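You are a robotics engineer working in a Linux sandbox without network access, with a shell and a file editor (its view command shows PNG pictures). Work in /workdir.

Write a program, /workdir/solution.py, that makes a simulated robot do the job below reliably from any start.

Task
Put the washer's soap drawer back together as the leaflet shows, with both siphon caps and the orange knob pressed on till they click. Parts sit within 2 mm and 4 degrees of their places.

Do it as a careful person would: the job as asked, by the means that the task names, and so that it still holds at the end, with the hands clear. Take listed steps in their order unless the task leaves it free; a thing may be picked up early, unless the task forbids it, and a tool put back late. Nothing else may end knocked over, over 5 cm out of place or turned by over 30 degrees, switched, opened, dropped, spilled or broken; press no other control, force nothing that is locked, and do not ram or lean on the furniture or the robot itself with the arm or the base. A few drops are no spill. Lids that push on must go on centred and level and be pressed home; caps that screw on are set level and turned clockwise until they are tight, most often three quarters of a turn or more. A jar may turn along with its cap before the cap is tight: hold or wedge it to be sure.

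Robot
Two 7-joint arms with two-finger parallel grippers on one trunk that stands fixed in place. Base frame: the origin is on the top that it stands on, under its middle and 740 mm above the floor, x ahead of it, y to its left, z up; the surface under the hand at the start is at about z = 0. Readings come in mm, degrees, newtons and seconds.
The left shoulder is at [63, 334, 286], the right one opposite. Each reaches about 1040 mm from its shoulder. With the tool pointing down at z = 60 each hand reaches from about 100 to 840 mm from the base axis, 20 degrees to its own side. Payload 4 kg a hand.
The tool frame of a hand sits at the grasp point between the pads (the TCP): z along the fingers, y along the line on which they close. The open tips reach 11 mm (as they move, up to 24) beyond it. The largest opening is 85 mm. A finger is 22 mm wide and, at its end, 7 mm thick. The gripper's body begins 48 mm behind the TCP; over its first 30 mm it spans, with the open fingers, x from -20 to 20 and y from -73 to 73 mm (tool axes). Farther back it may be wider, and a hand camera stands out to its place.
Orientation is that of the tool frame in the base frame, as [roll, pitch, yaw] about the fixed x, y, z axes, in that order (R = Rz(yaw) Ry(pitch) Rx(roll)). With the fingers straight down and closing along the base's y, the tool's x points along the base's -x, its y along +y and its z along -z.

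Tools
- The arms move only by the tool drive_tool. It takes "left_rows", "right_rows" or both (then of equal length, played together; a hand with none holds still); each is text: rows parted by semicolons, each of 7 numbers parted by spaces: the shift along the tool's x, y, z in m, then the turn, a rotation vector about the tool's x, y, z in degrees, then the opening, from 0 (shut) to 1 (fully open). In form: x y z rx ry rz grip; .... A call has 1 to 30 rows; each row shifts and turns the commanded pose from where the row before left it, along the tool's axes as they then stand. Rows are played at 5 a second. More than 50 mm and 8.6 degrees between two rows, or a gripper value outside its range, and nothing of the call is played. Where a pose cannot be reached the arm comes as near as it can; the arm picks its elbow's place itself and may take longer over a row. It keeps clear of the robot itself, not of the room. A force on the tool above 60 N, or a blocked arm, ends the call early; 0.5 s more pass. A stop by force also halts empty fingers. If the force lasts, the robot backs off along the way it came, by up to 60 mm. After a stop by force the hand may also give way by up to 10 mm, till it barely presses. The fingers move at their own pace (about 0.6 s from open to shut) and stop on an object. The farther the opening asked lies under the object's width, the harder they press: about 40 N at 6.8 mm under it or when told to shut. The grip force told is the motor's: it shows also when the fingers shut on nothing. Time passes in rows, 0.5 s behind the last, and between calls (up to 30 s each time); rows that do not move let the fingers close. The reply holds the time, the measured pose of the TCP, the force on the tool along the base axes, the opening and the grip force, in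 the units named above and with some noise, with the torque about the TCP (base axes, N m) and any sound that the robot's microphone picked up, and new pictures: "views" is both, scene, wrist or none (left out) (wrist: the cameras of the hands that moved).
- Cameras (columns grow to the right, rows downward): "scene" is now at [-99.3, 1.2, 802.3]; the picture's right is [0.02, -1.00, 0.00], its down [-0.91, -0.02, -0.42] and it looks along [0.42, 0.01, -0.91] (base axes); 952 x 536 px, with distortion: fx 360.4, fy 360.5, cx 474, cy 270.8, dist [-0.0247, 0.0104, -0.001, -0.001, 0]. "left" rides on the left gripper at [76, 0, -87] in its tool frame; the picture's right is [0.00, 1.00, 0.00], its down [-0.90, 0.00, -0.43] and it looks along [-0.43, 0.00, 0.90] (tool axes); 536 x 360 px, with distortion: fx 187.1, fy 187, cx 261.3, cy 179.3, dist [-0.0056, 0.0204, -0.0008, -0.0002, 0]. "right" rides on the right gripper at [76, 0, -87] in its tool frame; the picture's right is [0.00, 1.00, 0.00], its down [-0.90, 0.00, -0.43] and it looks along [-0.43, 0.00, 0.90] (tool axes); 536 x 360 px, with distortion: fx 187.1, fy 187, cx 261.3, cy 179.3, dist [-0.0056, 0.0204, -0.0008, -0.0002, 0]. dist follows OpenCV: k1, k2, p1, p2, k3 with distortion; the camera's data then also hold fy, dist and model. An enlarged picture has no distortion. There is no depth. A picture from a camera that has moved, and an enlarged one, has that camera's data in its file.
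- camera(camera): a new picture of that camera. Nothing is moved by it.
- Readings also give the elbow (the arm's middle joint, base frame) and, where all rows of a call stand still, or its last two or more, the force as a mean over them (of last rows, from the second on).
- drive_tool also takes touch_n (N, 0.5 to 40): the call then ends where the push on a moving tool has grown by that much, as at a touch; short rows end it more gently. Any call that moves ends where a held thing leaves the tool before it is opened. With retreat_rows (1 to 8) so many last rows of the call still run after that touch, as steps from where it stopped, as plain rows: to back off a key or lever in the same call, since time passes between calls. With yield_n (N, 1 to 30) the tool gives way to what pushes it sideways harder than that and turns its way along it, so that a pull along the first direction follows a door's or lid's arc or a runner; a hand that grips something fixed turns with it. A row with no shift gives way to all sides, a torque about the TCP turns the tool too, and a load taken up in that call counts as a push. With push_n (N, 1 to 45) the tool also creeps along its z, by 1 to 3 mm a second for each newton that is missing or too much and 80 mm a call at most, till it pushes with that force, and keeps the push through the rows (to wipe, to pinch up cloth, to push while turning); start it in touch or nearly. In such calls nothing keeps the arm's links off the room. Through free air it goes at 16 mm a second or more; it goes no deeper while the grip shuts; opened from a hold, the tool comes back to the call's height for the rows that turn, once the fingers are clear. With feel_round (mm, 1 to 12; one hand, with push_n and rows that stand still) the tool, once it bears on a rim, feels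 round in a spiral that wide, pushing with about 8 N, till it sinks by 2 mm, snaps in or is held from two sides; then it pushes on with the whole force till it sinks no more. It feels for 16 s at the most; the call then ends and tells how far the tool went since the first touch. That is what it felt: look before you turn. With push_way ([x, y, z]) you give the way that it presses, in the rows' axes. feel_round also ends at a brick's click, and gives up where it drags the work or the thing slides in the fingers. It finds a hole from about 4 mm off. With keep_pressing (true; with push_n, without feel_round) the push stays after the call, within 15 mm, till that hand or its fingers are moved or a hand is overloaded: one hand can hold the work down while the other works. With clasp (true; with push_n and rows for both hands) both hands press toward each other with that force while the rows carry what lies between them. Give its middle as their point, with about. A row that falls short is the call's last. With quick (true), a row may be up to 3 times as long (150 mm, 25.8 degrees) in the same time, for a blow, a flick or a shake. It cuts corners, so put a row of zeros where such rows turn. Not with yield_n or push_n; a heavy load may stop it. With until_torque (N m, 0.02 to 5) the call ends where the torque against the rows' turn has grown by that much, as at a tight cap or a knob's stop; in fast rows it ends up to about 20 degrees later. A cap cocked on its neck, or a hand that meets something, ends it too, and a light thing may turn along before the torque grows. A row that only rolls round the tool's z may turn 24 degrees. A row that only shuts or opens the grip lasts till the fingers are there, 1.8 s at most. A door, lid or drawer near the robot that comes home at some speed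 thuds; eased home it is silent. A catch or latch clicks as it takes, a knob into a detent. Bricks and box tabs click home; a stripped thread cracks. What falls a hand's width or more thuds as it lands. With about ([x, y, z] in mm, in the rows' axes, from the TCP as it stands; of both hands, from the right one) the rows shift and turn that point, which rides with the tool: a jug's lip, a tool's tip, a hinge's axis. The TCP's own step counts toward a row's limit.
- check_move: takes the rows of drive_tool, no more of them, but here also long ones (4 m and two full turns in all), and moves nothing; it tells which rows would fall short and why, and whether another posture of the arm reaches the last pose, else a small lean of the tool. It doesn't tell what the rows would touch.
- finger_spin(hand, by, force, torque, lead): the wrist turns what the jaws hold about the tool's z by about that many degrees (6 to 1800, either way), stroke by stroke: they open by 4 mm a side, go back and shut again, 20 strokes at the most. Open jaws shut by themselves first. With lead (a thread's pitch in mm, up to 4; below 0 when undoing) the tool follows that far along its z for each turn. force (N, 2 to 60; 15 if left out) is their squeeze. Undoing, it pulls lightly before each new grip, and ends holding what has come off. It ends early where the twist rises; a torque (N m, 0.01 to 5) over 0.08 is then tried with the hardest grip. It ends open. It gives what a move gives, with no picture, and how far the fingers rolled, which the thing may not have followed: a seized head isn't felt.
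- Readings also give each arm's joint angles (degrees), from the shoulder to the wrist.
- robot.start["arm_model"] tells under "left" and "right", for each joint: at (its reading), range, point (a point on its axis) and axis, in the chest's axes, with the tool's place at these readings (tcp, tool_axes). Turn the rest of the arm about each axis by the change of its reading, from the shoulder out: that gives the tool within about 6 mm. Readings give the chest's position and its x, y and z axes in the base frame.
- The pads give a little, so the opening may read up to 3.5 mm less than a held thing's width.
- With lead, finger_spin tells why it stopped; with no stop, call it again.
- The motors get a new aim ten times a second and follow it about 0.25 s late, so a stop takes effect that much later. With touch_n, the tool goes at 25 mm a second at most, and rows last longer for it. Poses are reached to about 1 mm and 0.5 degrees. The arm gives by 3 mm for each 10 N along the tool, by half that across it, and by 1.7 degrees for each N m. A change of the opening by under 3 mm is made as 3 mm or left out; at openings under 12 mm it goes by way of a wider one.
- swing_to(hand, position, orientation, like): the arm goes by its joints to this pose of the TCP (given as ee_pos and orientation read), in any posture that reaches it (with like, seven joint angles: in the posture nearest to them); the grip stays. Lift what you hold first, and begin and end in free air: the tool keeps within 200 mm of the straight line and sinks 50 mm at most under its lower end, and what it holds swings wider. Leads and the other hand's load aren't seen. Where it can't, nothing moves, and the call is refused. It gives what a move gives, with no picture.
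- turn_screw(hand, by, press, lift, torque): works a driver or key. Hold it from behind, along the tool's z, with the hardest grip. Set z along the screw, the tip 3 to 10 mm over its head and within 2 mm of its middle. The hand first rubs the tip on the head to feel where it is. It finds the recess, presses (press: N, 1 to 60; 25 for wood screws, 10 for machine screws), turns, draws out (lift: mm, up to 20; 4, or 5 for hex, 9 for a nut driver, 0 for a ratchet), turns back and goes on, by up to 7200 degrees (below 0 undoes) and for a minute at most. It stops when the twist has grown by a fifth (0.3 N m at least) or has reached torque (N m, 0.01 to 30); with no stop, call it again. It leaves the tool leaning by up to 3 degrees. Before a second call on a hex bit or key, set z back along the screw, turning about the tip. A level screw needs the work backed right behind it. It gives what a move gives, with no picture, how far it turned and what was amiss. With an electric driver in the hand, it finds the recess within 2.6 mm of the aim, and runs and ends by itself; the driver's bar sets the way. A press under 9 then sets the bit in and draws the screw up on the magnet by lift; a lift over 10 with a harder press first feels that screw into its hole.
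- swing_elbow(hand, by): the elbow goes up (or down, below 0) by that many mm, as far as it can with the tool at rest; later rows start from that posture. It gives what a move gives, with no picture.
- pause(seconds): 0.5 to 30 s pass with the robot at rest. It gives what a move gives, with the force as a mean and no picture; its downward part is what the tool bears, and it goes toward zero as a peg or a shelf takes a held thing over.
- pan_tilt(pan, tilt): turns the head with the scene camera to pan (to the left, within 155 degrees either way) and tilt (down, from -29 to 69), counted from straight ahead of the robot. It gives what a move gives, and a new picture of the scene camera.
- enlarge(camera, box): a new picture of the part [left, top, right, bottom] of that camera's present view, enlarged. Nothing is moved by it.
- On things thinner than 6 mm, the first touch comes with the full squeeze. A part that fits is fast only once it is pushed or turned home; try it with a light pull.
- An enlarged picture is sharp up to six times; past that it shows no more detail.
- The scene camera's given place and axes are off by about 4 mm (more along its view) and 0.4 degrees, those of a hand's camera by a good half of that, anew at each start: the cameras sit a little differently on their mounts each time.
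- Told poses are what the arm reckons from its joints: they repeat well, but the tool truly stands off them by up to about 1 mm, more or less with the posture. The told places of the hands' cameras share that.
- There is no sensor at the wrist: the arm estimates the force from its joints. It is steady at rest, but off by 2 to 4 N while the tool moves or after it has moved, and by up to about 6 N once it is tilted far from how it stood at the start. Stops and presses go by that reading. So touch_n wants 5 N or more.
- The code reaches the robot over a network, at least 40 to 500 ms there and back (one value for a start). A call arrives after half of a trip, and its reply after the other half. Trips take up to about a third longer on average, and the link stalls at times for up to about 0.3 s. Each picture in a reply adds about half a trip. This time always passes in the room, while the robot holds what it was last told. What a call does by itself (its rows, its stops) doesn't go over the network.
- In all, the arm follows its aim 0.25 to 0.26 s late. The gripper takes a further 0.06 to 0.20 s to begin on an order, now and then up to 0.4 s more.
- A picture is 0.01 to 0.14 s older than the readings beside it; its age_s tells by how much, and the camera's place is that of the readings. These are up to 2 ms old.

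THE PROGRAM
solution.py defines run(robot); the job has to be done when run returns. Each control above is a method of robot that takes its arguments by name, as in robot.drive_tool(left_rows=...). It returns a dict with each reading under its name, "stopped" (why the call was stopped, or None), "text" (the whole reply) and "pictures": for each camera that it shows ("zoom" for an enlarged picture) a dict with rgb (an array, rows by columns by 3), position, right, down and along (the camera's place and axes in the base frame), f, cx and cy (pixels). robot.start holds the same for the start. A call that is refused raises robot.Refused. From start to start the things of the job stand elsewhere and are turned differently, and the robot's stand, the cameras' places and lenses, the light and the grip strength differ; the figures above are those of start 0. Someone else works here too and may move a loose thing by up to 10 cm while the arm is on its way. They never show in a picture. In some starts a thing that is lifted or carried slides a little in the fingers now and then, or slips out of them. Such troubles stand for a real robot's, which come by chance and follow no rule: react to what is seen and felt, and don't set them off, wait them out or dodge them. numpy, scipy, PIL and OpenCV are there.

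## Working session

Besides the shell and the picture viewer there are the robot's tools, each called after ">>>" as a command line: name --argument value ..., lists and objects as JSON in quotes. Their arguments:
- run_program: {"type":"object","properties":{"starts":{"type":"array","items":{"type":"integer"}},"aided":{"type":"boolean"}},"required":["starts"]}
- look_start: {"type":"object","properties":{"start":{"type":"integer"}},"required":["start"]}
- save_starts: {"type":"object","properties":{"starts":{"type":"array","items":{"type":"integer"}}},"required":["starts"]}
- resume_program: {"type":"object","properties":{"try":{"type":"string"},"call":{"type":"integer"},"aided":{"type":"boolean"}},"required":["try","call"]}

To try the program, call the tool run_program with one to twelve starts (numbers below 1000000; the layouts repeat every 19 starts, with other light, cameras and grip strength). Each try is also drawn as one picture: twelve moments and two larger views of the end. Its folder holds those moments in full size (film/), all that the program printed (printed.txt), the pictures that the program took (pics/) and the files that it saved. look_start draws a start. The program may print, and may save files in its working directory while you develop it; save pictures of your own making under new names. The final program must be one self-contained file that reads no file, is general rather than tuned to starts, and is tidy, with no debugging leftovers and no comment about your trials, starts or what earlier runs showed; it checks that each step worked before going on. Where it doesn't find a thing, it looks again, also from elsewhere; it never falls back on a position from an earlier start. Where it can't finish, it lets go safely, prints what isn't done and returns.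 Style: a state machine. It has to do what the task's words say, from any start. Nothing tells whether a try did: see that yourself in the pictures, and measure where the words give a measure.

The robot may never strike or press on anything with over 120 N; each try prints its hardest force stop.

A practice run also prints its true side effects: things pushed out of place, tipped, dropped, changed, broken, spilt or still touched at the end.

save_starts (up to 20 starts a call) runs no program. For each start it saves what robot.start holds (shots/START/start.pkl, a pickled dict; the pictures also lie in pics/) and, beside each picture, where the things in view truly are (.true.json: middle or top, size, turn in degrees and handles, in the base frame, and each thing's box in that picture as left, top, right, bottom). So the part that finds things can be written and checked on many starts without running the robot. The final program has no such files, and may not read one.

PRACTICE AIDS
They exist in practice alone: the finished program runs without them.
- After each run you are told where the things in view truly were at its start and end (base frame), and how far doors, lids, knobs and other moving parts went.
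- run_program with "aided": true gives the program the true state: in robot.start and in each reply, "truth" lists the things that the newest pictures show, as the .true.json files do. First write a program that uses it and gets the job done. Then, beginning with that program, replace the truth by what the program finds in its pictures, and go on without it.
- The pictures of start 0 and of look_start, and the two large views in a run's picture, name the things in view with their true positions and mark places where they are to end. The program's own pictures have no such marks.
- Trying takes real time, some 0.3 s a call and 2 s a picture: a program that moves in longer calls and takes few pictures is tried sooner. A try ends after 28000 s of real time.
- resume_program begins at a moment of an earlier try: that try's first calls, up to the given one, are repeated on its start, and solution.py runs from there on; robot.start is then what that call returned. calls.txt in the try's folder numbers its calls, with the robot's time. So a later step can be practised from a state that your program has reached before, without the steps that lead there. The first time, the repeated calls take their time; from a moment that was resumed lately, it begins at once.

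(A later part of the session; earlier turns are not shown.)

```bash
cd /workdir && cat src/pa_job.py
```

```text
# -------------------------------------------------------------------- the job

TOUCH = 8.0
PRESSES = (25.0, 35.0, 45.0)
NUDGES = ((0, 0), (-0.6, 0), (0.6, 0), (0, 0.8), (0, -0.8), (-1.2, 0), (1.2, 0))
SETBACKS_PER_PART = 6


def bearing_of(direction):
    return float(np.degrees(np.arctan2(direction[1], direction[0])))


class Job:
    """The state machine. Each state is a method that returns the next one, or None at the end."""

    def __init__(self, robot):
        self.bench = Bench(robot)
        self.setbacks = collections.Counter()
        self.first_looks = {}
        self.part = self.arm = self.grip = self.target = None
        self.misses = 0

    def run(self):
        state = self.survey
        while state:
            try:
                state = state()
            except (Setback, self.bench.robot.Refused) as setback:
                print(f"{self.part.name if self.part else 'drawer'}: {setback}")
                self.setbacks[self.part] += 1
                state = self.recover if self.setbacks[self.part] < SETBACKS_PER_PART else self.give_up

    # -- helpers

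    def park(self, *arms):
        for arm in arms or self.bench.arms:
            arm.swing(arm.rest, self.bench.obstacles(arm))

    def move(self, arm, posture):
        """Swings an arm to a posture, once the other one, if it is idle, is out of the way."""
        other = self.bench.other(arm)
        if not other.load:
            self.park(other)
        arm.swing(posture, self.bench.obstacles(arm))

    def go_round(self, arms, points, bearings, zeniths, reach, screens=NOTHING):
        """Points a hand's camera at these points from each bearing in turn, and yields its arm."""
        for bearing in bearings:
            sights = [slanting(bearing + aside, zenith) for zenith in zeniths for aside in (15, -15, 45, -45)]
            view = plan_view(self.bench, arms, points, sights, reach, screens + MAST)
            if view:
                self.move(view.arm, view.posture)
                yield view.arm

    def tool_at(self, height):
        """The tool's pose that holds the part this far above its seat."""
        return raised(self.target, height) @ invert(self.arm.held)

    def height(self):
        """How far the held part is above its seat."""
        return (self.arm.T @ self.arm.held)[2, 3] - self.target[2, 3]

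    def refit(self, arm):
        """Corrects where the part lies by the camera of the hand that is about to take it."""
        bench, part = self.bench, self.part
        picture = bench.close_up(arm, part.corners())
        fit = Fit(part.shape, part.T, [picture], (1.5, 1.5, 0.3, 0.1, 0.1, 0.3), 4, bench.screens(part))
        if fit.count > 40 and fit.support < 0.42:
            raise Setback("it has been moved")
        part.T = fit.T

    def close_on(self, arm, grip):
        """Brings the open fingers round the part, by eye and then by feel, and shuts them."""
        part, opening = self.part, arm.asked
        above = backed(part.T @ grip.entry, 42)
        free = arm.drive(above, 4, touch_n=TOUCH)
        if free:
            self.refit(arm)
            G = part.T @ grip.entry
            arm.trim(backed(G, 42), [Z * 20], 0.7)
            free = arm.drive(G, 3, touch_n=TOUCH) or distance(arm.T, G)[0] < 3
        if free:
            arm.fingers(0)
        if not free or not grip.fits(arm.opening):
            arm.fingers(opening)
            arm.drive(backed(above, STANDOFF - 42), 6)
            raise Setback("the fingers missed it" if free else "the fingers met something")
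        held = grip.skew @ invert(arm.T) @ part.T
        arm.load, arm.held = part, shift(y=-apply(held, grip.T[:3, 3])[1]) @ held
        self.arm, self.grip = arm, grip

    def fit_load(self, pictures, drift):
        """Measures how the part sits between the fingers. Tells whether it has slid there."""
        arm, part = self.arm, self.part
        before, pads, screens = arm.T @ arm.held, arm.T @ shift(z=14), self.bench.screens(part)
        fit = Fit(part.shape, before, pictures, (2, 0.7, 2, 0.7, 3, 0.7), 5, screens, pads, drift)
        if fit.support < 0.7:
            turned = [pads @ turn(Y, angle) @ invert(pads) @ before for angle in range(-90, 91, 15)]
            wide = [Fit(part.shape, T, pictures, (9, 0.7, 9, 0.7, 8, 0.7), 18, screens, pads, drift) for T in turned]
            fit = max(wide + [fit], key=lambda fit: fit.evidence)
        if fit.support < 0.45:
            raise Setback("it does not show in the fingers")
        part.T, arm.held = fit.T, invert(arm.T) @ fit.T
        slid = np.any(np.greater(part.apart(invert(self.grip.T), arm.held), (4, 7)))
        if slid:
            self.grip = Grip(invert(arm.held), self.grip.width, 0, self.grip.placing)
        return slid

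    def tub_pictures(self, arms, part=None):
        """Pictures of the tub, or of a part in or over it, with the cameras' poses set right by the tub."""
        bench, pictures = self.bench, []
        points = apply(bench.tub, [(x, y, 40) for x in (-130, 110) for y in (-90, 90)])
        for arm in arms:
            views = [bench.close_up(arm, np.vstack([points, part.corners()]) if part else points)]
            if part and part.size.max() < 150:
                views.append(bench.close_up(arm, part.corners()))
            pictures += bench.anchor(views, part)[-1:]
        return pictures

    def shows_in_place(self, part, pictures):
        """Whether the pictures show the part in its place; None if too little of it is in sight."""
        fit = Fit(part.shape, part.T, pictures, (1.5, 1.5, 2.5, 1.5, 1.5, 1.5), 5, self.bench.screens(part), drift=0.2)
        return None if fit.count < 80 else fit.support > 0.45 and self.bench.sits(part, fit.T)

    # -- states: finding

    def survey(self):
        """Finds the board, and learns how the three cameras sit on their mounts."""
        bench = self.bench
        self.park()
        for pan, tilt in ((0, 62), (0, 69), (20, 55), (-20, 55)):
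            rough = find_board(bench.turn_head(pan, tilt))
            fit = None if rough is None else Fit(STATION, rough, [bench.head], (10, 10, 6, 0.4, 0.4, 2), 20)
            if fit and fit.support > 0.4:
                break
        else:
            raise Setback("the board does not show")
        bench.tub = shift(*fit.T[:2, 3]) @ turn(Z, yaw_of(fit.T))
        pictures = [bench.overview()]
        bench.find_leaflet(pictures[0])
        centre = apply(bench.tub, [(0, 0, 40)])
        for arm in bench.arms:
            bearings = bearing_of(centre[0] - arm.chain.shoulder) + np.array([90, 180, 270])
            pictures += [bench.close_up(arm, centre, 145) for _ in self.go_round([arm], centre, bearings, [20], 270)]
        bench.mounts, bench.tub = calibrate(STATION, bench.tub, pictures)
        for picture in pictures:
            bench.learn_white(picture)
        return self.next_step

    def next_step(self):
        self.part = next((part for part in self.bench.parts if not part.placed), None)
        for arm in self.bench.arms:
            arm.whim = 1.5 * max(self.setbacks[self.part] - 1, 0)
        return self.locate if self.part else self.review

    def locate(self):
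        """Finds the loose parts with the head's camera."""
        self.park()
        self.first_looks.setdefault(self.part, self.bench.look_round())
        return self.inspect if self.part.guesses else self.search

    def inspect(self):
        """Measures the part and its near neighbours from two sides."""
        bench, part = self.bench, self.part
        points = thinned(apply(part.T, part.shape.points), 10)
        near = [p for p in bench.parts if not p.placed and p.guesses and p.solids().gaps(points).min() < 45]
        pictures = {p: [bench.close_up(None, p.corners())] for p in near}
        if part.round:
            across = part.T[:3, 2] if abs(part.T[2, 2]) < 0.8 else X
        else:
            across = np.cross(Z, part.T[:3, np.argmax(part.size)])
        bearings = bearing_of(across) + np.array([0, 180])
        for arm in self.go_round(bench.arms, points, bearings, (38, 22), 185 + part.size.max() / 5, bench.screens(part)):
            for p in near:
                pictures[p].append(bench.close_up(arm, p.corners()))
            if part.shape is LONG:
                pictures[part].append(bench.close_up(arm, part.middle(), 48))
        fits = {p: bench.measure(p, p.guesses, pictures[p]) for p in near}
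        for p, fit in fits.items():
            if fit.support > 0.5:
                bench.note(p, fit.T)
        return self.choose if fits[part].support > 0.7 else self.search

    def search(self):
        """Looks from three sides, wherever something of it may show, for a part that does not lie as expected."""
        bench, part = self.bench, self.part
        seeds = [T for T in (part.T, part.lost_at) if T is not None]
        part.lose(part.lost_at)
        self.park()
        spots = bench.spots(part, bench.overview(), self.first_looks[part])
        spots += [apply(bench.settle(part.shape, T), part.shape.middle) + 20 * Z for T in seeds]
        spots += [spot for arm in bench.arms for spot in bench.spots(part, bench.overview(arm))]
        tried, half = [], 30 + part.size.max() / 2
        for spot in spots:
            if len(tried) == 4 or any(np.linalg.norm(spot - other) < 0.6 * half for other in tried):
                continue
            tried.append(spot)
            points = spot + 15 * np.vstack([np.eye(3), -np.eye(3)])
            arms = self.go_round(bench.arms, points, (0, 120, 240), (25, 14), 190 + half, bench.screens(part))
            pictures = [bench.close_up(arm, spot, half) for arm in itertools.chain([None], arms)]
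            guesses = hunt(part, [bench.clues(part, picture, spot) for picture in pictures], spot, seeds + [bench.seat(part)])
            fit = bench.measure(part, guesses, pictures)
            if fit.support > 0.58:
                bench.note(part, fit.T)
                return self.choose
        raise Setback("it does not show")

    # -- states: fetching

    def choose(self):
        """Goes to the part to take it, unless it has fallen into its place."""
        bench, part = self.bench, self.part
        for arm in bench.arms:
            arm.clicked = False
        if bench.sits(part, part.T):
            self.target = bench.seat(part)
            return self.reach_over if part.round else self.check
        pick = plan_pick(bench, part)
        if not pick:
            raise Setback("there is no room for the fingers")
        self.arm, self.grip = pick.arm, pick.grip
        self.arm.fingers(pick.opening)
        self.move(pick.arm, pick.posture)
        self.refit(pick.arm)
        return self.take

    def take(self):
        arm = self.arm
        self.close_on(arm, self.grip)
        start = arm.T
        arm.drive(raised(start, 16), 3)
        arm.drive(raised(start, LIFT), 10)
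        return self.carry if self.grip.placing else self.hand_over

    def hand_over(self):
        """Passes a part that did not stand upright to the other hand, which takes it by its top."""
        bench, part = self.bench, self.part
        giver, giving, taker = self.arm, self.grip, bench.other(self.arm)
        self.park(taker)
        plan = plan_hand_over(bench, giver, part, giving, {})
        if not plan:
            return self.set_down
        self.move(giver, plan.giving)
        part.T = giver.T @ giver.held
        if self.fit_load([bench.close_up(giver, part.corners(), 25)], 0):
            return self.hand_over
        taker.fingers(plan.grip.opening(12))
        self.move(taker, plan.taking)
        if self.fit_load([bench.close_up(arm, part.corners(), 20) for arm in bench.arms], 1.0):
            return self.hand_over
        self.close_on(taker, plan.grip)
        giver.load = None
        giver.fingers(giving.opening(10))
        giver.drive(backed(giver.T, STANDOFF), 8)
        return self.carry

    def carry(self):
        """Brings the part over its seat, and the other hand's camera beside it."""
        bench, part, arm = self.bench, self.part, self.arm
        place = plan_place(bench, arm, part, arm.held, self.grip)
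        if not place:
            return self.set_down
        self.target, self.misses = place.T, 0
        self.move(arm, place.posture)
        arm.drive(self.tool_at(part.travel + 30), 8)
        part.T = arm.T @ arm.held
        points = thinned(apply(raised(self.target, part.travel + HOVER), part.shape.points), 10)
        bearings = sorted(range(0, 360, 30), key=lambda a: abs(slanting(a, 90) @ arm.T[:3, 0]))[:10]
        sights = [slanting(a, zenith) for a in bearings for zenith in (58, 70)]
        screens = arm.shape().solids.moved(self.tool_at(part.travel + HOVER)) + bench.screens(part)
        sweep = sum((arm.shape().solids.moved(self.tool_at(h)) for h in (0, part.travel + STANDOFF)), NOTHING)
        view = plan_view(bench, [bench.other(arm)], points, sights, 270, screens, sweep)
        if view:
            self.move(view.arm, view.posture)
        return self.align

    # -- states: fitting

    def align(self):
        """Lines the part up just over its guides."""
        bench, arm, part = self.bench, self.arm, self.part
        for _ in range(5):
            arm.fingers(0)
            part.T = arm.T @ arm.held
            if self.fit_load(self.tub_pictures([*bench.arms, None], part), 0.2):
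                seated = self.tool_at(0)
                if distance(arm.T, seated)[1] > 8 or room(self.grip.opening(8), [seated], bench.things(part)) < 1:
                    arm.drive(raised(arm.T, STANDOFF), 8)
                    return self.carry
            goal = shift(*NUDGES[self.misses]) @ self.tool_at(part.travel + HOVER)
            feet = apply(arm.held, [(x, y, 0) for x in (part.shape.low[0], part.shape.high[0])
                                    for y in (part.shape.low[1], part.shape.high[1])])
            close = np.linalg.norm(apply(arm.T, feet) - apply(goal, feet), axis=1).max() < 2.5
            if not close and not arm.drive(goal, 4, touch_n=TOUCH):
                raise Setback("it met something above its place")
            arm.trim(goal, feet)
            if close:
                return self.insert
        raise Setback("it does not come to rest over its place")

    def insert(self):
        """Lowers the part by feel."""
        arm, part = self.arm, self.part
        arm.drive(raised(arm.T, -self.height() - 5), 1.5, touch_n=TOUCH)
        return self.release if self.height() < (part.travel - 4 if part.round else 3) else self.back_out

    def back_out(self):
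        self.arm.drive(raised(self.arm.T, self.part.travel + HOVER - self.height()), 3)
        self.misses += 1
        if self.misses == len(NUDGES):
            raise Setback("it does not go into its place")
        return self.align

    def release(self):
        arm, part = self.arm, self.part
        part.T, arm.load = raised(self.target, max(self.height(), 0) if part.round else 0), None
        arm.fingers(self.grip.opening(8))
        arm.drive(backed(arm.T, 35), 4)
        arm.drive(raised(arm.T, STANDOFF - 35), 10)
        return self.press if part.round and not arm.clicked else self.check

    def reach_over(self):
        """Brings a hand over a cap or the knob that sits loose on its post."""
        bench, part = self.bench, self.part
        tips = Grip(pose(Z * (part.size[2] + tip_reach(0)), DOWN[:3, :3]), 0, 0, True)
        place = next(reachable(bench, [plan_place(bench, arm, part, invert(tips.T), tips) for arm in bench.arms]), None)
        if not place:
            raise Setback("no hand reaches its post")
        self.arm = place.arm
        self.move(place.arm, place.posture)
        return self.press

    def press(self):
        """Presses a cap or the knob on with the shut fingertips, harder each time, till it clicks."""
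        arm, part = self.arm, self.part
        upright = Rotation.align_vectors([-Z], [arm.T[:3, 2]])[0].as_matrix() @ arm.T[:3, :3]
        home = pose(apply(self.target, Z * (part.size[2] + tip_reach(0))), upright)
        above = raised(home, part.T[2, 3] - self.target[2, 3] + HOVER)
        arm.fingers(0)
        arm.drive(above, 8)
        arm.trim(above, [Z * 24], 0.8)
        arm.drive(raised(home, -7), 1.5, touch_n=TOUCH)
        for force in PRESSES if arm.T[2, 3] > home[2, 3] - 3 else ():
            if not arm.clicked:
                arm.press(force)
        arm.drive(raised(arm.T, STANDOFF), 8)
        if not arm.clicked:
            raise Setback("it does not click")
        part.T = self.target
        return self.check

    def check(self):
        """Measures whether the part sits in its place."""
        if not self.shows_in_place(self.part, self.tub_pictures([*self.bench.arms, None], self.part)):
            raise Setback("it does not sit in its place")
        self.part.T, self.part.placed = self.target, True
        return self.next_step

    def review(self):
        """Looks the finished drawer over from both sides and from the head."""
        bench = self.bench
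        arms = self.go_round(bench.arms, apply(bench.tub, [(0, 0, 50)]), (90, 270), (25, 15), 280)
        pictures = self.tub_pictures(arms)
        self.park()
        pictures += self.tub_pictures([None])
        for part in bench.parts:
            if self.shows_in_place(part, pictures) is False:
                self.part, part.placed = part, False
                raise Setback("it has left its place")
        print("The soap drawer is together.")

    # -- states: setbacks

    def set_down(self):
        """Lays the part on a free spot, to take it anew."""
        self.lay_down(self.arm)
        raise Setback("laid down to be taken anew")

    def lay_down(self, arm):
        place = plan_set_down(self.bench, arm)
        if not place:
            raise Setback("there is no free spot")
        self.move(arm, place.posture)
        G = place.T @ invert(arm.held)
        if arm.drive(raised(G, 25), 5, touch_n=TOUCH):
            arm.drive(raised(G, -8), 1.5, touch_n=TOUCH)
        part, arm.load = arm.load, None
        part.T, part.tumbled = place.T, True
        arm.fingers(min(arm.opening + 14, 85))
        arm.drive(backed(arm.T, 40), 5)
        arm.drive(raised(arm.T, LIFT - 40), 10)

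    def clear_hands(self):
        """Lifts both hands clear and lays down what they still hold."""
        for arm in self.bench.arms:
            if arm.T[2, 3] < 140:
                arm.drive(raised(arm.T, 150 - arm.T[2, 3]), 5)
        for arm in self.bench.arms:
            if arm.load:
                self.lay_down(arm)

    def recover(self):
        self.clear_hands()
        return self.next_step if self.bench.white else self.survey

    def give_up(self):
        for step in (self.clear_hands, self.park):
            try:
                step()
            except (Setback, self.bench.robot.Refused) as setback:
                print(setback)
        print("Not done:", ", ".join(part.name for part in self.bench.parts if not part.placed))


def run(robot):
    Job(robot).run()
```

```bash
cd /workdir && cat src/p4_models.py src/p5_parts.py
```

```text
# ------------------------------------------------- the drawer and its board
# The tub's frame lies on the table under the middle of the tub; x points to its
# rear, y to its left. A part's frame lies at the foot of its body and has the
# tub's axes when the part is in its place.

BOARD_TOP, TUB_FLOOR, TUB_RIM = 9.0, 12.0, 64.0
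SLOT_X = 30.0
YELLOW_POST, BLUE_POST, KNOB_POST = (69, -42), (-12, -42), (74, 42)
SIDES = (-1, 1)


def ribs(across, middle, span, z0, z1):
    """The two ribs of a guide slot, with tapered tops."""
    bodies = []
    for side in SIDES:
        width = (middle + side * 2.4, middle + side * 5.5)
        xs, ys, taper = (width, span, (1, 0)) if across == "x" else (span, width, (0, 1))
        bodies += [Block(xs, ys, (z0, z1 - 3)), Block(xs, ys, (z1 - 3, z1), top=taper)]
    return bodies


def post(centre, shoulder, top):
    return [Round(centre, (9.5, 9.5), (TUB_FLOOR, shoulder)),
            Round(centre, (5, 5), (shoulder, top - 1.5)),
            Round(centre, (5, 3.5), (top - 1.5, top))]


def plate(xs, ys):
    """A divider's plate, thinned along its lower edge."""
    return [Block(xs, ys, (0, 3), foot=(1.2, 1.2)), Block(xs, ys, (3, 51))]


def thimble(radius, height, chamfer, groove):
    """A cap or knob: open at its foot, with a groove and a chamfer at its top."""
    return Shape([Round((0, 0), (radius, radius), (0, height - chamfer)),
                  Round((0, 0), (radius, radius - chamfer), (height - chamfer, height))],
                 rings=[(groove, radius), (0, 7.6), (0, 5.4, 2.2)], spacing=1.2)


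TUB_BODIES = ([Block((-110, 110), (-85, 85), (BOARD_TOP, TUB_FLOOR)),
               Block((-132, -110), (-76, 76), (BOARD_TOP, TUB_FLOOR)),
               Block((-114, -110), (-60, 60), (TUB_FLOOR, 55)),
               Block((-117, -114), (-70, 70), (TUB_FLOOR, 55)),
               Block((-117, -114), (-70, 70), (55, 58), top=(0.8, 2.5))]
              + [Block((-110, 110), (81.9 * s, 85 * s), (TUB_FLOOR, TUB_RIM)) for s in SIDES]
              + [Block((106.9 * s, 110 * s), (-81.9, 81.9), (TUB_FLOOR, TUB_RIM)) for s in SIDES]
              + [b for s in SIDES for b in ribs("y", 0, (101 * s, 106.9 * s), TUB_FLOOR, 63)]
              + [b for s in SIDES for b in ribs("x", SLOT_X, (76 * s, 81.9 * s), TUB_FLOOR, 63)]
              + post(YELLOW_POST, 16, 45) + post(BLUE_POST, 16, 45) + post(KNOB_POST, 48, 60))
CLEATS = ([Block(xs, (-50, 50), (BOARD_TOP, 23)) for xs in ((-147, -133), (111, 125))]
          + [Block(xs, (86 * s, 100 * s), (BOARD_TOP, 23)) for xs in ((-85, -55), (75, 105)) for s in SIDES])
RACKS = ([Block((x - 8, x + 8), (175 + 2.7 * s, 175 + 14 * s), (BOARD_TOP, 21)) for x in (-85, 65) for s in SIDES]
         + [Block((x + 2.7 * s, x + 13.5 * s), (255, 315), (BOARD_TOP, 21)) for x in (-65, 35) for s in SIDES]
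         + [Block((-105.5 + 7.5 * s, -105.5 + 17.5 * s), (y - 15, y + 15), (BOARD_TOP, 21))
            for y in (-275, -205) for s in SIDES])
BOARD_BODIES = [Block((-150, 130), (-360, 360), (0, 8)), Block((-145.7, 125.7), (-355.7, 355.7), (8, BOARD_TOP))]

TUB = Shape(TUB_BODIES, spacing=4.0)
STATION = Shape(TUB_BODIES + BOARD_BODIES + CLEATS + RACKS, spacing=6.0)
CAP = thimble(10.4, 38.8, 1.5, 31.2)
KNOB = thimble(12.4, 22, 2.0, 13.6)
LONG = Shape(plate((-106, 106), (-2, 2)) + ribs("x", SLOT_X, (-7, 7), 0, 51))
SHORT = Shape(plate((-2, 2), (-39, 39)), spacing=2.0)
GATE = Shape(plate((-2, 2), (-39, 39)) + [Block((-2, 2), (-16, 16), (51, 65))], spacing=2.0)
COVER = Shape([Block((-10, 69), (-42, 42), (6, 9)), Block((-69, -58), (-42, 42), (6, 9)),
               Block((-10, 63), (-38.5, 38.5), (0, 6), foot=(1, 1)), Block((-66.5, -58), (-35, 35), (0, 6), foot=(1, 1)),
               Block((2, 42), (-7, 7), (9, 27), fillet=1.5)]
              + [Block((-58, -10), (29.5 * s, 42 * s), (6, 9)) for s in SIDES]
              + [Block((-58, -10), (29.5 * s, 38.5 * s), (0, 6), foot=(1, 1)) for s in SIDES], spacing=2.5)
FRONT = Shape([Block((-7, 7), (-95, 95), (0, 72), fillet=1.5), Block((-20.5, -7), (-50, 50), (38, 50), fillet=1.5)]
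              + [Block((7, 13.6), (70.8 * s, 75 * s), (0, 50)) for s in SIDES]
              + [Block((10.6, 13.6), (64.7 * s, 70.8 * s), (0, 50)) for s in SIDES])

# Round the board: the table, the leaflet behind it, the clothes airer to its
# right, and (in the base frame) the mast and boom of the robot's head.
TABLE = Solids.of([Block((-420, 260), (-520, 520), (-40, 0))])
LEAFLET = Shape([Block((0, 5), (-210, 210), (0, 303))], spacing=10.0)
AIRER = Solids.of([Block((-700, 800), (-900, -530), (-740, 1200))])
MAST = Solids.of([Round((0, 0), (56, 56), (0, 260))])
BOOM = Solids.of([Round((-50, 0), (75, 75), (260, 900))])


# ----------------------------------------------------- parts and their grips

def tip_reach(opening):
    """How far the fingertips stand beyond the TCP at this opening."""
    return float(np.interp(opening, (20, 35, 50, 70, 85), (24, 23.3, 21.5, 16.5, 11)))


class Grip:
    """A way to hold a part: `T` is the tool's pose in the part's frame.

    A `placing` grip leaves the part free to go into its place. With a `skew`, the
    fingers come round the part askew, `span` apart, and turn it as they shut.
    """

    def __init__(self, T, width, cost, placing, skew=np.eye(4), span=None):
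        self.T, self.width, self.cost, self.placing = T, width, cost, placing
        self.skew, self.entry, self.span = skew, T @ skew, span or width

    def opening(self, slack):
        return float(np.clip(self.width + slack, 13, 85))

    def fits(self, opening):
        return max(self.width - 4, 0.8) < opening < self.span + 3


LEANS = (0, -15, 15, -30, 30)


def pinch(tips, inward, closing, width, cost=0.0, placing=False, leans=LEANS):
    """The grips whose fingertips reach `tips`, leaning about the closing line, with the camera on either side."""
    grips = []
    for lean, side in itertools.product(leans, SIDES):
        z = spin(closing * lean) @ inward
        y = closing * side
        place = np.array(tips) - inward * 11 * abs(np.sin(np.radians(lean))) - z * tip_reach(width)
        grips.append(Grip(pose(place, np.stack([np.cross(y, z), y, z], 1)), width, cost + abs(lean) / 20, placing))
    return grips


def thimble_grips(shape, depths, levels):
    """From the top and the foot, `depths` deep; from the side, with the pads at `levels`; and by both ends."""
    width, height = 2 * shape.high[0], shape.high[2]
    grips = []
    for angle, (rank, depth) in itertools.product(range(0, 180, 30), enumerate(depths)):
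        closing, leans = spin(Z * angle) @ Y, (0,) if angle else LEANS
        grips += pinch((0, 0, height - depth), -Z, closing, width, rank / 2, True, leans)
        grips += pinch((0, 0, depth), Z, closing, width, 1 + rank / 2, False, leans)
    for roll in (0, -12, 12, -25, 25):
        R, cost = spin(Z * roll), abs(roll) / 20
        for (rank, level), beyond in itertools.product(enumerate(levels), (7.5, 4)):
            grips += pinch(R @ (beyond, 0, level), R @ X, R @ Y, width, cost + rank + (7.5 - beyond) / 2)
        for aside in (0, -5, 5):
            grips += pinch(R @ (5, aside, height / 2), R @ X, Z, height, cost + 4 + abs(aside) / 4, leans=(0,))
    return grips


def flat_grips(normal, tips, closing, width, cost):
    """Across a plate that lies on either face; `tips` is mirrored in its middle plane."""
    return [g for s in SIDES for g in pinch(tips + (s - 1) * (tips @ normal) * normal, -s * normal, closing, width, cost)]


def rim_grips(normal, half, height, width, places):
    """On both ends and the foot of a plate that has tumbled; `half` is half its length."""
    along = np.abs(np.cross(normal, Z))
    grips = []
    for depth, cost in ((16, 2), (9, 3)):
        grips += [g for at in places for g in pinch(along * at + Z * depth, Z, normal, width, cost + abs(at) / 30)]
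        grips += [g for s in SIDES for z in (11, height / 2, height - 11)
                  for g in pinch(along * s * (half - depth) + Z * z, -s * along, normal, width, cost)]
    return grips


def long_grips():
    grips = [g for x in (0, -12, -24, -50, 55) for z in (24, 34, 42)
             for g in pinch((x, 0, z), -Z, Y, 4, abs(x) / 30 + (z - 24) / 15, True, LEANS[:3])]
    grips += flat_grips(Y, np.array([SLOT_X, 2.3, 22]), X, 11, 1.0)
    grips += [g for x in (-48, -20, 52) for g in flat_grips(Y, np.array([x, -3.0, 25.5]), Z, 51, 1.5)]
    return grips + rim_grips(Y, 106, 51, 4, (0, -24, 55))


def cross_grips(height):
    """For the gate and the short divider, which are `height` high at their middle."""
    grips = [g for y in (0, -14, 14, -28, 28) for depth in (29, 17, 10)
             for g in pinch((0, y, (51 if y else height) - depth), -Z, X, 4, abs(y) / 12 + (29 - depth) / 15, True)]
    grips += [g for z in (14, 37) for g in flat_grips(X, np.array([-1.5, 0, z]), Y, 78, z / 14)]
    grips += flat_grips(X, np.array([-1.5, 0, height / 2]), Z, height, 2.0)
    return grips + rim_grips(X, 39, 51, 4, (0, -25, 25))


def cover_grips():
    grips = [g for x, z in ((20, 10.5), (20, 16), (10, 13), (34, 13))
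             for g in pinch((x, 0, z), -Z, Y, 14, abs(x - 20) / 10 + (z - 10.5) / 4, True)]
    grips += [g for s in SIDES for g in pinch((-24, 35.7 * s, 12), Z, Y, 12.5, 1)]
    grips += [g for s in SIDES for x in (-20, 55) for g in pinch((x, 29 * s, 4.5), -s * Y, Z, 9, 2)]
    return grips + pinch((52, 0, 4.5), -X, Z, 9, 2) + pinch((-56, 0, 4.5), X, Z, 9, 3)


def front_grips():
    grips = [g for y in (0, -25, 25) for z in (55.5, 60)
             for g in pinch((0, y, z), -Z, X, 14, abs(y) / 25 + (z - 55.5) / 5, True)]
    grips += [g for y in (-25, 0, 25) for g in flat_grips(X, np.array([-5.0, y, 36]), Z, 72, 1.0)]
    grips += pinch((-9, 0, 44), X, Z, 12, 1.5)
    return grips + rim_grips(X, 95, 72, 14, (0, -25, 25))


class Part:
    """A loose part: its look, its place in the tub's frame and what is known of it.

    `entry` is the height of its foot where it first meets its guides, `travel` its way from there.
    """

    def __init__(self, name, colour, shape, seat, entry, grips, rests):
        self.name, self.colour, self.shape, self.grips = name, colour, shape, grips
        self.seat, self.travel = shift(*seat), entry - seat[2]
        self.rests = [np.eye(4)] + rests
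        self.round = bool(shape.rounds)
        self.size = shape.high - shape.low
        self.area = np.prod(np.sort(self.size)[1:])
        self.T, self.guesses, self.lost_at = None, [], None
        self.placed = self.tumbled = False

    def lose(self, T):
        self.T, self.lost_at, self.tumbled = None, T, True

    def solids(self):
        return NOTHING if self.T is None else self.shape.solids.moved(self.T)

    def middle(self):
        return apply(self.T, self.shape.middle)

    def corners(self):
        return apply(self.T, list(itertools.product(*zip(self.shape.low, self.shape.high))))

    def look_alikes(self, T):
        """This pose, and those turned end over end that could be taken for it."""
        standing = T[2, 2] > 0.8 and not self.tumbled
        axes = [X] if self.round else [Z] if standing else [X, Y, Z]
        if self.shape in (SHORT, GATE):
            axes = [] if standing else [X]
        return [T] + [T @ about(self.shape.middle, turn(axis, 180)) for axis in axes]

    def canonical(self, T):
        """The one among the same-looking poses that the grips are laid out for."""
        if self.round:
            return T @ turn(Z, np.degrees(np.arctan2(-T[2, 1], -T[2, 0])))
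        if self.shape in (SHORT, GATE) and T[0, 0] < 0:
            return T @ turn(Z, 180)
        return T

    def apart(self, A, B):
        """How far the part's middle moves, and by how much it turns, between two poses."""
        angle = angle_between(A[:3, 2], B[:3, 2]) if self.round else distance(A, B)[1]
        return float(np.linalg.norm(apply(A, self.shape.middle) - apply(B, self.shape.middle))), angle

    def distinct(self, poses):
        """The first few of these poses, leaving out those that are much like an earlier one."""
        kept = []
        for T in poses:
            if len(kept) < 6 and all(np.any(np.greater(self.apart(T, other), (6, 20))) for other in kept):
                kept.append(T)
        return kept


def rough_grips(part):
    """Endless variations on the grips of a part, for when none of them has room; None for one that is no use."""
    random = np.random.default_rng()
    pad = np.array([(x, 0, -z) for x in range(-12, 13, 4) for z in range(-1, 38, 3)])
    while True:
        grip = part.grips[random.integers(len(part.grips))]
        tip = Z * tip_reach(grip.width)
        aside, lean, roll, swivel, around = random.uniform(-1, 1, 5) * (4, 20, 30, 30, 180 * part.round)
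        T = turn(Z, around) @ grip.T @ about(tip - 4 * Z, turn(Y, lean)) @ shift(aside)
        skew = about(tip - 4 * Z, turn(X, roll) @ turn(Z, swivel))
        entry = T @ skew
        if angle_between(part.T[:3, :3] @ entry[:3, 2], -Z) > 55:
            continue
        points = apply(entry, pad + tip)
        flanks = [1e4 * part.shape.solids.blocked(points, apply(entry, 1e4 * s * Y), 0).max() for s in SIDES]
        fitting = grip.width - 1 < sum(flanks) < min(grip.width + 18, 80)
        yield Grip(T, grip.width, grip.cost + 3 + (abs(roll) + abs(swivel)) / 10, grip.placing,
                   skew @ shift(y=(flanks[1] - flanks[0]) / 2), sum(flanks)) if fitting else None


def leaflet_parts():
    """The parts in the order of the leaflet's steps."""
    on_x, on_y = [turn(Y, 90), turn(Y, -90)], [turn(X, 90), turn(X, -90)]
    cap_grips, knob_grips = thimble_grips(CAP, (26, 15, 11), (8, 13, 20, 30)), thimble_grips(KNOB, (18, 13, 9), (-1, 11, 20))
    return [Part("yellow siphon cap", "yellow", CAP, (*YELLOW_POST, 17), 45, cap_grips, on_x[:1]),
            Part("blue siphon cap", "blue", CAP, (*BLUE_POST, 17), 45, cap_grips, on_x[:1]),
            Part("orange knob", "orange", KNOB, (*KNOB_POST, 49), 60, knob_grips, on_x[:1]),
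            Part("long divider", "grey", LONG, (0, 0, TUB_FLOOR), TUB_RIM, long_grips(), on_y[:1]),
            Part("green gate", "green", GATE, (SLOT_X, 42, TUB_FLOOR), TUB_RIM, cross_grips(65), on_x[:1]),
            Part("short divider", "white", SHORT, (SLOT_X, -42, TUB_FLOOR), TUB_RIM, cross_grips(51), on_x[:1]),
            Part("softener cover", "blue", COVER, (-40, -42, 58), TUB_RIM, cover_grips(), [turn(Y, 168)]),
            Part("drawer front", "white", FRONT, (-124.6, 0, TUB_FLOOR), TUB_RIM, front_grips(), on_x)]
```

```bash
cd /workdir && cat src/p6_search.py src/debug.py cfg_drop.py
```

```text
# ---------------------------------------------------------- finding things

def ramp(value, start, end):
    return np.clip((value - start) / (end - start), 0, 1)


def colour_map(picture, colour, white):
    """How much each pixel looks like a colour, from 0 to 1; `white` is the tub's colour."""
    rgb = picture.blurred(0.7) / np.float32(white)
    hue, saturation, value = cv2.split(cv2.cvtColor(rgb, cv2.COLOR_RGB2HSV))
    bands = {"blue": (195, 235, 0.3), "yellow": (45, 66, 0.42), "orange": (10, 38, 0.58),
             "green": (90, 146, 0.36), "mat": (135, 195, 0.13)}
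    if colour in bands:
        low, high, least = bands[colour]
        return (ramp(np.minimum(hue - low, high - hue), -3, 3) * ramp(saturation, least - 0.04, least + 0.04)
                * ramp(value, 0.06, 0.14))
    red, green, blue = cv2.split(rgb / np.maximum(value, 0.01)[..., None])
    warmest = np.clip(0.10 + 0.4 * (1 - value), 0.10, 0.24) if colour == "white" else 0.12
    return (ramp(red - blue, warmest + 0.03, warmest - 0.03) * ramp(green - red, 0.2, 0.12)
            * ramp(saturation, 0.34, 0.26) * ramp(value, 0.14, 0.24))


def paint(picture, solids, size=None, gain=1.0, origin=0.0):
    """The pixels that these solids cover, in the picture or in a scaled cut of it."""
    mask = np.zeros(size or (picture.height, picture.width), np.uint8)
    ahead = (solids.corners - picture.eye) @ picture.T[:3, 2] > 20
    for pixels, seen in zip((picture.project(solids.corners) - origin) * gain, ahead):
        if seen.sum() > 2:
            cv2.fillConvexPoly(mask, cv2.convexHull(np.rint(pixels[seen] * 8).astype(np.int32)), 1, shift=3)
    return mask


def grown(mask, pixels):
    return cv2.dilate(mask, cv2.getStructuringElement(cv2.MORPH_ELLIPSE, (2 * pixels + 1,) * 2))


def find_board(picture):
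    """The tub's rough pose from the board's green mat, or None."""
    step = 4.0
    x, y = np.meshgrid(np.arange(0, 760, step), np.arange(-640, 640, step), indexing="ij")
    pixels = picture.project(np.stack([x, y, np.full_like(x, BOARD_TOP)], -1))
    white = np.percentile(picture.rgb.reshape(-1, 3), 97, axis=0)
    mat = (sample(colour_map(picture, "mat", white), pixels) > 0.5) & picture.holds(pixels)
    labels, count = ndimage.label(ndimage.binary_opening(mat, iterations=2))
    sizes = np.bincount(labels.ravel(), minlength=3)[1:]
    patches = np.isin(labels, 1 + np.flatnonzero(sizes * step ** 2 > 4000))
    if not patches.any():
        return None
    centre, sides, angle = cv2.minAreaRect(np.c_[x[patches], y[patches]].astype(np.float32))
    if abs(max(sides) - 711) > 50 or abs(min(sides) - 271) > 50:
        return None
    yaw = (angle + (90 if sides[0] > sides[1] else 0) + 90) % 180 - 90
    return shift(*centre) @ turn(Z, yaw) @ shift(10)


class Search:
    """Looks for the outline of a part among the patches of its colour in one picture.

    `unsure` marks pixels that tell nothing, and `settle` sets a pose down on
    whatever lies under it.
    """

    def __init__(self, picture, part, likeness, unsure, settle):
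        self.picture, self.part, self.settle = picture, part, settle
        self.field = np.where(unsure, 0, 2 * likeness - 1).astype(np.float32)
        self.length = float(np.linalg.norm(part.shape.high - part.shape.low))

    def guesses(self):
        """The poses that match best, best first."""
        matches = [match for pixel, box in self._patches() for match in self._match(pixel, box)]
        return self.part.distinct([T for score, T in sorted(matches, key=lambda m: -m[0]) if score > 0.25])[:6]

    def _patches(self):
        mask = cv2.morphologyEx((self.field > 0).astype(np.uint8), cv2.MORPH_OPEN, np.ones((2, 2), np.uint8))
        _, _, stats, centres = cv2.connectedComponentsWithStats(mask)
        sides = np.sort(self.part.shape.high - self.part.shape.low)
        for index in 1 + np.argsort(-stats[1:, 4])[:5]:
            scale = self.picture.scale(self.picture.on_level(centres[index], 20)[0])
            if stats[index, 4] > 0.2 * sides[0] * sides[2] * scale ** 2:
                yield centres[index], stats[index, :4]

    def _placed(self, turned, pixel):
        """The part, turned so, with its middle on this pixel's ray."""
        middle, height = apply(turned, self.part.shape.middle), 20
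        for _ in range(2):
            T = self.settle(self.part.shape, shift(*(self.picture.on_level(pixel, height)[0] - middle)) @ turned)
            height = apply(T, self.part.shape.middle)[2]
        return T

    def _template(self, T, gain):
        """Weights that favour the colour inside the outline and none just outside it."""
        solids = self.part.shape.solids.moved(T)
        pixels = self.picture.project(solids.corners.reshape(-1, 3))
        origin = pixels.min(0) - 4 / gain
        width, height = np.minimum((pixels.max(0) - origin) * gain + 5, 300).astype(int)
        inside = paint(self.picture, solids, (height, width), gain, origin)
        ring = grown(inside, 3) - inside
        return (0.5 * inside / max(inside.sum(), 1) - 0.5 * ring / max(ring.sum(), 1)).astype(np.float32), origin

    def _cut(self, origin, size, gain):
        blurred = cv2.GaussianBlur(self.field, (0, 0), max(0.4 / gain, 0.3))
        return cv2.warpAffine(blurred, np.c_[np.eye(2), -origin] * gain, tuple(int(s) for s in size))

    def _gain(self, point):
        """The scale at which the part is about 90 pixels long, or 45 if it is small."""
        return (45 if self.part.round else 90) / (self.length * self.picture.scale(point))

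    def _match(self, pixel, box):
        gain = self._gain(self.picture.on_level(pixel, 20)[0])
        origin = box[:2] - 70 / gain
        cut = self._cut(origin, box[2:] * gain + 140, gain)
        for rest in self.part.rests:
            upright_round = self.part.round and rest[2, 2] > 0.9
            for yaw in (0,) if upright_round else np.arange(0, 180, 15) if self.part.round else np.arange(0, 360, 7.5):
                turned = turn(Z, yaw) @ rest
                template, corner = self._template(self._placed(turned, pixel), gain)
                if np.all(np.array(template.shape) <= cut.shape):
                    _, score, _, at = cv2.minMaxLoc(cv2.matchTemplate(cut, template, cv2.TM_CCORR))
                    yield score, self._placed(turned, pixel + origin + np.array(at) / gain - corner)

    def agreement(self, T):
        """How well the part's outline at this pose agrees with its colour, up to 1."""
        gain = 1.5 * self._gain(apply(T, self.part.shape.middle))
        template, origin = self._template(T, gain)
        return float(np.sum(template * self._cut(origin, template.shape[::-1], gain)))


class Clues:
    """What one picture tells of a part in an unknown pose: its colour, and edges that nothing else explains.

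    `known` lists the other things as (shape, pose), and `solids` is all that may hide the part.
    """

    BINS = 8

    def __init__(self, picture, field, known, solids, spot):
        self.picture, scale = picture, picture.scale(spot)
        self.field = cv2.blur(grown(field, max(1, round(scale))), (int(3 * scale) + 1,) * 2)
        rows, columns = np.mgrid[1:picture.height + 3:3, 1:picture.width + 3:3]
        ground = picture.on_level(np.c_[columns.ravel(), rows.ravel()], 0)
        self.heights = (solids.blocked(ground, picture.eye) * picture.eye[2]).reshape(rows.shape)

        explained = np.zeros(field.shape, np.uint8)
        for shape, T in known:
            points, tangents = shape.outline(apply(invert(T), picture.eye))
            shown = ~solids.hide(apply(T, points), picture.eye, -0.6)
            ends = [picture.project(apply(T, points + s * 0.5 * shape.spacing * tangents)[shown]) for s in SIDES]
            cv2.polylines(explained, np.rint(np.stack(ends, 1).clip(-1e4, 1e4)).astype(np.int32), False, 1, int(2.5 * scale) + 1)
        slopes = np.stack([cv2.Sobel(picture.blurred(1.0), cv2.CV_32F, *order) for order in ((1, 0), (0, 1))])
        dx, dy = np.take_along_axis(slopes, np.hypot(*slopes).argmax(2)[None, ..., None], 3)[..., 0]
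        edges = (cv2.Canny(dx.astype(np.int16), dy.astype(np.int16), 14, 28, L2gradient=True) > 0) & (explained == 0)
        bearing = np.arctan2(dx, -dy) * self.BINS / np.pi
        others = [~edges | (np.abs((bearing - i + self.BINS / 2) % self.BINS - self.BINS / 2) > 1) for i in range(self.BINS)]
        self.distances = np.stack([cv2.distanceTransform(o.astype(np.uint8), cv2.DIST_L2, 3) for o in others]) / scale

    def rate(self, points, tangents, faces, reach):
        """A score for each row of edge points: for colour under them, and for an edge within `reach`."""
        picture = self.picture
        pixels = picture.project(points)
        along = picture.project(points + tangents) - pixels
        inside = picture.holds(pixels)
        u, v = np.moveaxis(np.rint(pixels * inside[..., None]).astype(int), -1, 0)
        shown = inside & (points[..., 2] > self.heights[v // 3, u // 3] - 3)
        facing = np.max([np.einsum("...i,...i", face, picture.eye - points) for face in faces], 0) > 0
        bins = np.rint(np.arctan2(along[..., 1], along[..., 0]) * self.BINS / np.pi).astype(int) % self.BINS
        edge = 1 / (1 + (self.distances[bins, v, u] / reach) ** 2) - 0.3
        return np.mean(shown * (self.field[v, u] + 2 * facing * edge), -1)


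def hunt(part, clues, spot, seeds):
    """Poses of a part that may lie anyhow near a spot, the likeliest first.

    Many random poses compete, and each is improved by trying turns about its own edge points.
    """
    shape, random = part.shape, np.random.default_rng(len(seeds) + int(spot[0]))
    chosen = slice(None, None, len(shape.points) // 70)
    local = np.stack([a[chosen] for a in (shape.points, shape.tangents, shape.faces_a, shape.faces_b)])
    levers = np.sqrt(np.sum(part.size ** 2) - part.size ** 2) / 3

    def rate(R, t, reach):
        points, tangents, *faces = (local[:, None] @ R.swapaxes(1, 2)).astype(np.float32)
        return sum(c.rate(points + t[:, None], tangents, faces, reach) for c in clues)

    R = Rotation.random(24000, random_state=random).as_matrix()
    t = spot + random.normal(size=(len(R), 3)) * random.uniform(0.2, 1, (len(R), 1)) * (20 + part.size.max() / 6) - R @ shape.middle
    kept = np.argsort(-np.concatenate([rate(R[i:i + 3000], t[i:i + 3000], 7) for i in range(0, len(R), 3000)]))[:640]
    R, t = np.vstack([R[kept], *[T[None, :3, :3] for T in seeds]]), np.vstack([t[kept], *[T[:3, 3] for T in seeds]])
    for reach, survivors in ((6, 320), (4.5, 160), (3.5, 80), (2.5, 60), (1.8, 40), (1.2, 40)):
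        for _ in range(8):
            count = len(R)
            sizes = reach * np.exp(random.uniform(-2, 1, (count, 8, 1))) * (np.arange(8) > 0)[:, None]
            turns = random.normal(size=(count, 8, 3)) * (random.random((count, 8, 3)) < 0.6) * sizes / levers
            shifts = random.normal(size=(count, 8, 3)) * (random.random((count, 8, 3)) < 0.4) * sizes
            pivots = random.choice(local[0], (count, 8))[..., None]
            tried_R = R[:, None] @ Rotation.from_rotvec(turns.reshape(-1, 3)).as_matrix().reshape(count, 8, 3, 3)
            tried_t = t[:, None] + (R[:, None] @ (pivots + shifts[..., None]) - tried_R @ pivots)[..., 0]
            scores = rate(tried_R.reshape(-1, 3, 3), tried_t.reshape(-1, 3), reach).reshape(count, 8)
            R, t = (a[np.arange(count), scores.argmax(1)] for a in (tried_R, tried_t))
        order = np.argsort(-scores.max(1))
        axes = R[..., 2] if part.round else np.c_[R[..., 0], R[..., 2]]
        kinds = np.rint(np.c_[(t + R @ shape.middle) / 12, 2.5 * axes])[order]
        kept = order[np.sort(np.unique(kinds, axis=0, return_index=True)[1])[:survivors]]
        R, t = R[kept], t[kept]
    return part.distinct([pose(*both) for both in zip(t, R)])


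# ======================= DEV ONLY =======================
import time, pickle, traceback, sys
np.set_printoptions(precision=2,suppress=True,linewidth=200)
_log=open('log.txt','w');_all=open('all.txt','w');_now=[0.0,0];_t0=time.time()
def log(*a):
    _log.write('%6.1f #%d '%(_now[0],_now[1])+' '.join(str(x) for x in a)+'\n');_log.flush()
def vec(T): return np.r_[T[:3,3],spin_vector(T[:3,:3])]
def overlay(pic,shape,T,hidden):
    im=pic.rgb.copy()
    pts=apply(T,shape.outline(apply(invert(T),pic.eye))[0])
    pts=pts[~(hidden.hide(pts,pic.eye)|pic.cover.hide(pts,pic.eye,1.))]
    for u in pic.project(pts):
        if abs(u).max()<1e4: cv2.circle(im,tuple(np.rint(u*8).astype(int).tolist()),5,(255,0,0),-1,cv2.LINE_AA,3)
    return cv2.resize(im,(536,int(536*im.shape[0]/im.shape[1])),interpolation=cv2.INTER_AREA)
def dump(tag,fit,extra=None):
    name='d%04d_%s'%(_now[1],tag.replace(' ','_'))
    ims=[overlay(p,fit.shape,shift(*np.c_[p.T[:3,:2],unit(apply(fit.T,fit.shape.middle)-p.eye)]@fit.change[6+3*i:9+3*i])@fit.T,fit.hidden_by) for i,p in enumerate(fit.pictures)]
    M=np.zeros((358,536*len(ims),3),np.uint8)
    for i,im in enumerate(ims): M[:im.shape[0],536*i:536*i+536]=im[:358]
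    cv2.imwrite(name+'.jpg',M[:,:,::-1],[1,92])
    ps=[dict(p.__dict__,_blurred={},cover=(p.cover.planes,p.cover.corners)) for p in fit.pictures]
    pickle.dump(dict(pictures=ps,T=fit.T,first=fit.first,frame=fit.frame,spread=fit.spread,hidden=(fit.hidden_by.planes,fit.hidden_by.corners),extra=extra),open(name+'.pkl','wb'))
class Spy:
    def __init__(s,r): s.r=r;s.start=r.start;s.Refused=r.Refused;s.truth={}
    def __getattr__(s,n):
        f=getattr(s.r,n)
        def g(**k):
            try: r=f(**k)
            except s.r.Refused as e:
                log('   REFUSED',n,e,k);raise
            _now[0]=r.get('time_s',_now[0]);_now[1]+=1
            if 'left_ee_pos' in r and n!='enlarge': _all.write('#%d %.1f %s %s\n'%(_now[1],_now[0],n,{a:b for a,b in k.items() if a not in('position','orientation')} if n!='drive_tool' else list(k))+''.join('    %s %s %s q %s F %s w %s\n'%(h[0],r[h+'_ee_pos'],r[h+'_orientation'],r[h+'_joint angles'],r[h+'_force'],r[h+'_width']) for h in('left','right')));_all.flush()
            extra=[l for l in r['text'].split('\n') if any(w in l.lower() for w in ('leant','sound','heard','click','thud','short of','fell short'))]
            if r.get('stopped') or extra or 'push_n' in k:
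                h='left' if 'left_rows' in k or k.get('hand')=='left' else 'right'
                log('   >',n,h,{a:b for a,b in k.items() if 'rows' not in a and a not in('position','orientation','like','hand')},str(r.get('stopped'))[:70],extra,'p',r[h+'_ee_pos'],'F',r[h+'_force'],'w',r[h+'_width'])
            t=r.get('truth')
            if t:
                for x in (t['things'] if isinstance(t,dict) else t): s.truth[x['name']]=x
            return r
        return g
_fits=[]
_Fit=Fit.__init__
def _f(s,*a,**k):
    _Fit(s,*a,**k);_fits.append(s);del _fits[:-16]
Fit.__init__=_f
def wrap(cls,name,after):
    f=getattr(cls,name)
    def g(s,*a,**k):
        r=None
        try:
            r=f(s,*a,**k);return r
        finally: after(s,r,*a,**k)
    g.__name__=name
    setattr(cls,name,g)
def _measure(b,fit,part,guesses,pictures):
    if fit:
        log('   measure',part.name,'sup %.2f'%fit.support,b.scores,'mid',apply(fit.T,part.shape.middle),'rot',vec(fit.T)[3:],'drift',fit.change[6:].round(1));dump('measure '+part.name,fit,guesses)
wrap(Bench,'measure',_measure)
wrap(Bench,'anchor',lambda b,r,ps,part:log('   anchor',ps[0].camera,'sup %.2f n %d'%(_fits[-1].support,_fits[-1].count),_fits[-1].change[:6]))
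def _load(j,r,ps,d):
    f=([x for x in _fits if x.T is j.part.T]+[max(_fits[-14:],key=lambda f:f.evidence)])[0]
    if f.shape is j.part.shape:
        log('   load sup %.2f n %d'%(f.support,f.count),'chg',f.change[:6],'drift',f.change[6:].round(1),'vs grip',vec(j.arm.held@j.grip.T),'w',j.arm.opening,'SLID' if r else '');dump('load '+j.part.name,f)
wrap(Job,'fit_load',_load)
def _last(tag):
    def h(j,r,*a):
        f=_fits[-1]
        log('   '+tag,'sup %.2f n %d'%(f.support,f.count),'chg',f.change[:6],r if tag=='check' else '')
        if f.support<.7: dump(tag,f)
    return h
wrap(Job,'refit',_last('pre'));wrap(Job,'shows_in_place',_last('check'))
_pp=plan_pick
def plan_pick(b,p):
    t=time.process_time();k=_pp(b,p)
    if k: log('   pick',k.arm.name,'cost %.1f'%k.cost,'grip',vec(k.grip.T),k.grip.width,k.grip.placing,'skew',vec(k.grip.skew)[3:].round(),'open %.0f'%k.opening,'slant %.0f'%angle_between((p.T@k.grip.T)[:3,2],-Z),'cpu %.0f'%(time.process_time()-t))
    return k
_hunt=hunt
def hunt(part,clues,spot,seeds):
    g=_hunt(part,clues,spot,seeds);t=_J[0].bench.robot.truth.get(NAMES[part.name],{})
    log('   hunt spot',spot.round(),'truth',t.get('centre'),t.get('tilt'));snap(_J[0],'hunt',dict(spot=spot,seeds=seeds,truth=t));return g
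_J=[None]
wrap(Job,'survey',lambda j,r:log('   tub',vec(j.bench.tub),{k:vec(v) for k,v in j.bench.mounts.items()}))
NAMES={'yellow siphon cap':'yellow siphon cap','blue siphon cap':'blue siphon cap','orange knob':'orange release knob','long divider':'long grey divider','green gate':'green liquid gate','short divider':'short white divider','softener cover':'blue softener cover','drawer front':'white drawer front'}
def _at(j,r):
    out={}
    for p in j.bench.parts:
        t=j.bench.robot.truth.get(NAMES[p.name],{}).get('centre')
        if not p.placed and (p is j.part or p.T is None or t and np.linalg.norm(p.middle()-t)>9): out[p.name[:6]]=(None if p.T is None else p.middle().round().astype(int).tolist(),t)
    log('   at',out)
wrap(Job,'locate',_at)
def _off(j,r):
    if j.arm and j.arm.load: log('   off',vec(invert(j.target)@j.arm.T@j.arm.held),'yaw %.0f'%yaw_of(j.target))
wrap(Job,'align',_off);wrap(Job,'insert',_off);wrap(Job,'press',_off)
def snap(j,tag,extra=None):
    b=j.bench;ix=lambda p:None if p is None else b.parts.index(p)
    g=j.grip
    pickle.dump(dict(extra=extra,model={k:b.robot.start[k] for k in('arm_model','chest position')},tub=b.tub,leaflet=b.leaflet,mounts=b.mounts,white=b.white,part=ix(j.part),
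        parts=[dict(T=p.T,guesses=p.guesses,placed=p.placed,tumbled=p.tumbled,lost_at=p.lost_at) for p in b.parts],
        arms=[dict(T=a.T,joints=a.joints,opening=a.opening,asked=a.asked,camera=a.camera,held=a.held,load=ix(a.load)) for a in b.arms],
        arm=None if j.arm is None else b.arms.index(j.arm),target=j.target,
        grip=g and (j.part.grips.index(g) if j.part and g in j.part.grips else (g.T,g.width,g.cost,g.placing))),open('s%04d_%s.pkl'%(_now[1],tag),'wb'))
def _state(name):
    f=getattr(Job,name)
    def g(s):
        log(name.upper(),s.part.name if s.part else '');snap(s,name)
        try: return f(s)
        except Setback as e:
            log('!! SETBACK',e);snap(s,'x');raise
    setattr(Job,name,g)
for _n in 'survey locate inspect search choose take hand_over carry align insert back_out reach_over press release check set_down recover give_up review'.split():
    if hasattr(Job,_n): _state(_n)
_cfg={}
#CFG
def run(robot):
    try:
        job=_J[0]=Job(Spy(robot))
        if 'setup' in _cfg: _cfg['setup'](job)
        job.run()
    except Exception:
        log(traceback.format_exc());print(traceback.format_exc()[-600:])
    log('END real %.0f cpu %.0f'%(time.time()-_t0,time.process_time()))
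def _setup(job):
    rng=np.random.default_rng(int(abs(sum(job.bench.robot.start['left_joint angles']))*977+time.time()))
    done=set();move=Job.move;b=job.bench
    def dropping(s,arm,posture):
        p=arm.load;state=sys._getframe(1).f_code.co_name
        if not p or p in done or state not in('carry','hand_over') or (state=='hand_over' and rng.random()<.6): return move(s,arm,posture)
        done.add(p)
        if not b.other(arm).load: s.park(b.other(arm))
        qs=[arm.joints]+(arm.route(posture,b.obstacles(arm)) or [arm.joints])
        u=min(rng.uniform(0.05,1.15),1)*(len(qs)-1);k=min(int(u),len(qs)-2)
        for q in qs[1:k+1]+[qs[k]+(u-k)*(qs[k+1]-qs[k])]: arm._swing_straight(q)
        if u==len(qs)-1 and state=='carry': arm.drive(raised(arm.T,-rng.uniform(0,55)),8)
        arm.drive(arm.T@twist(np.r_[0,0,0,rng.normal(size=3)*3]))
        log('   INDUCED at',apply(invert(b.tub)@arm.T@arm.held,p.shape.middle).round())
        arm.fingers(min(arm.opening+25,85));arm.fingers(0)
        return move(s,arm,posture)
    Job.move=dropping
    def give_up(s):
        log('!! GIVEUP',s.part.name);print('GIVEUP',s.part.name)
        try: s.clear_hands()
        except Setback: return None
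        s.part.placed=True
        return s.next_step
    Job.give_up=give_up
    Job.review=lambda s:None
    global print
    print=lambda *a:None
_cfg['setup']=_setup
```

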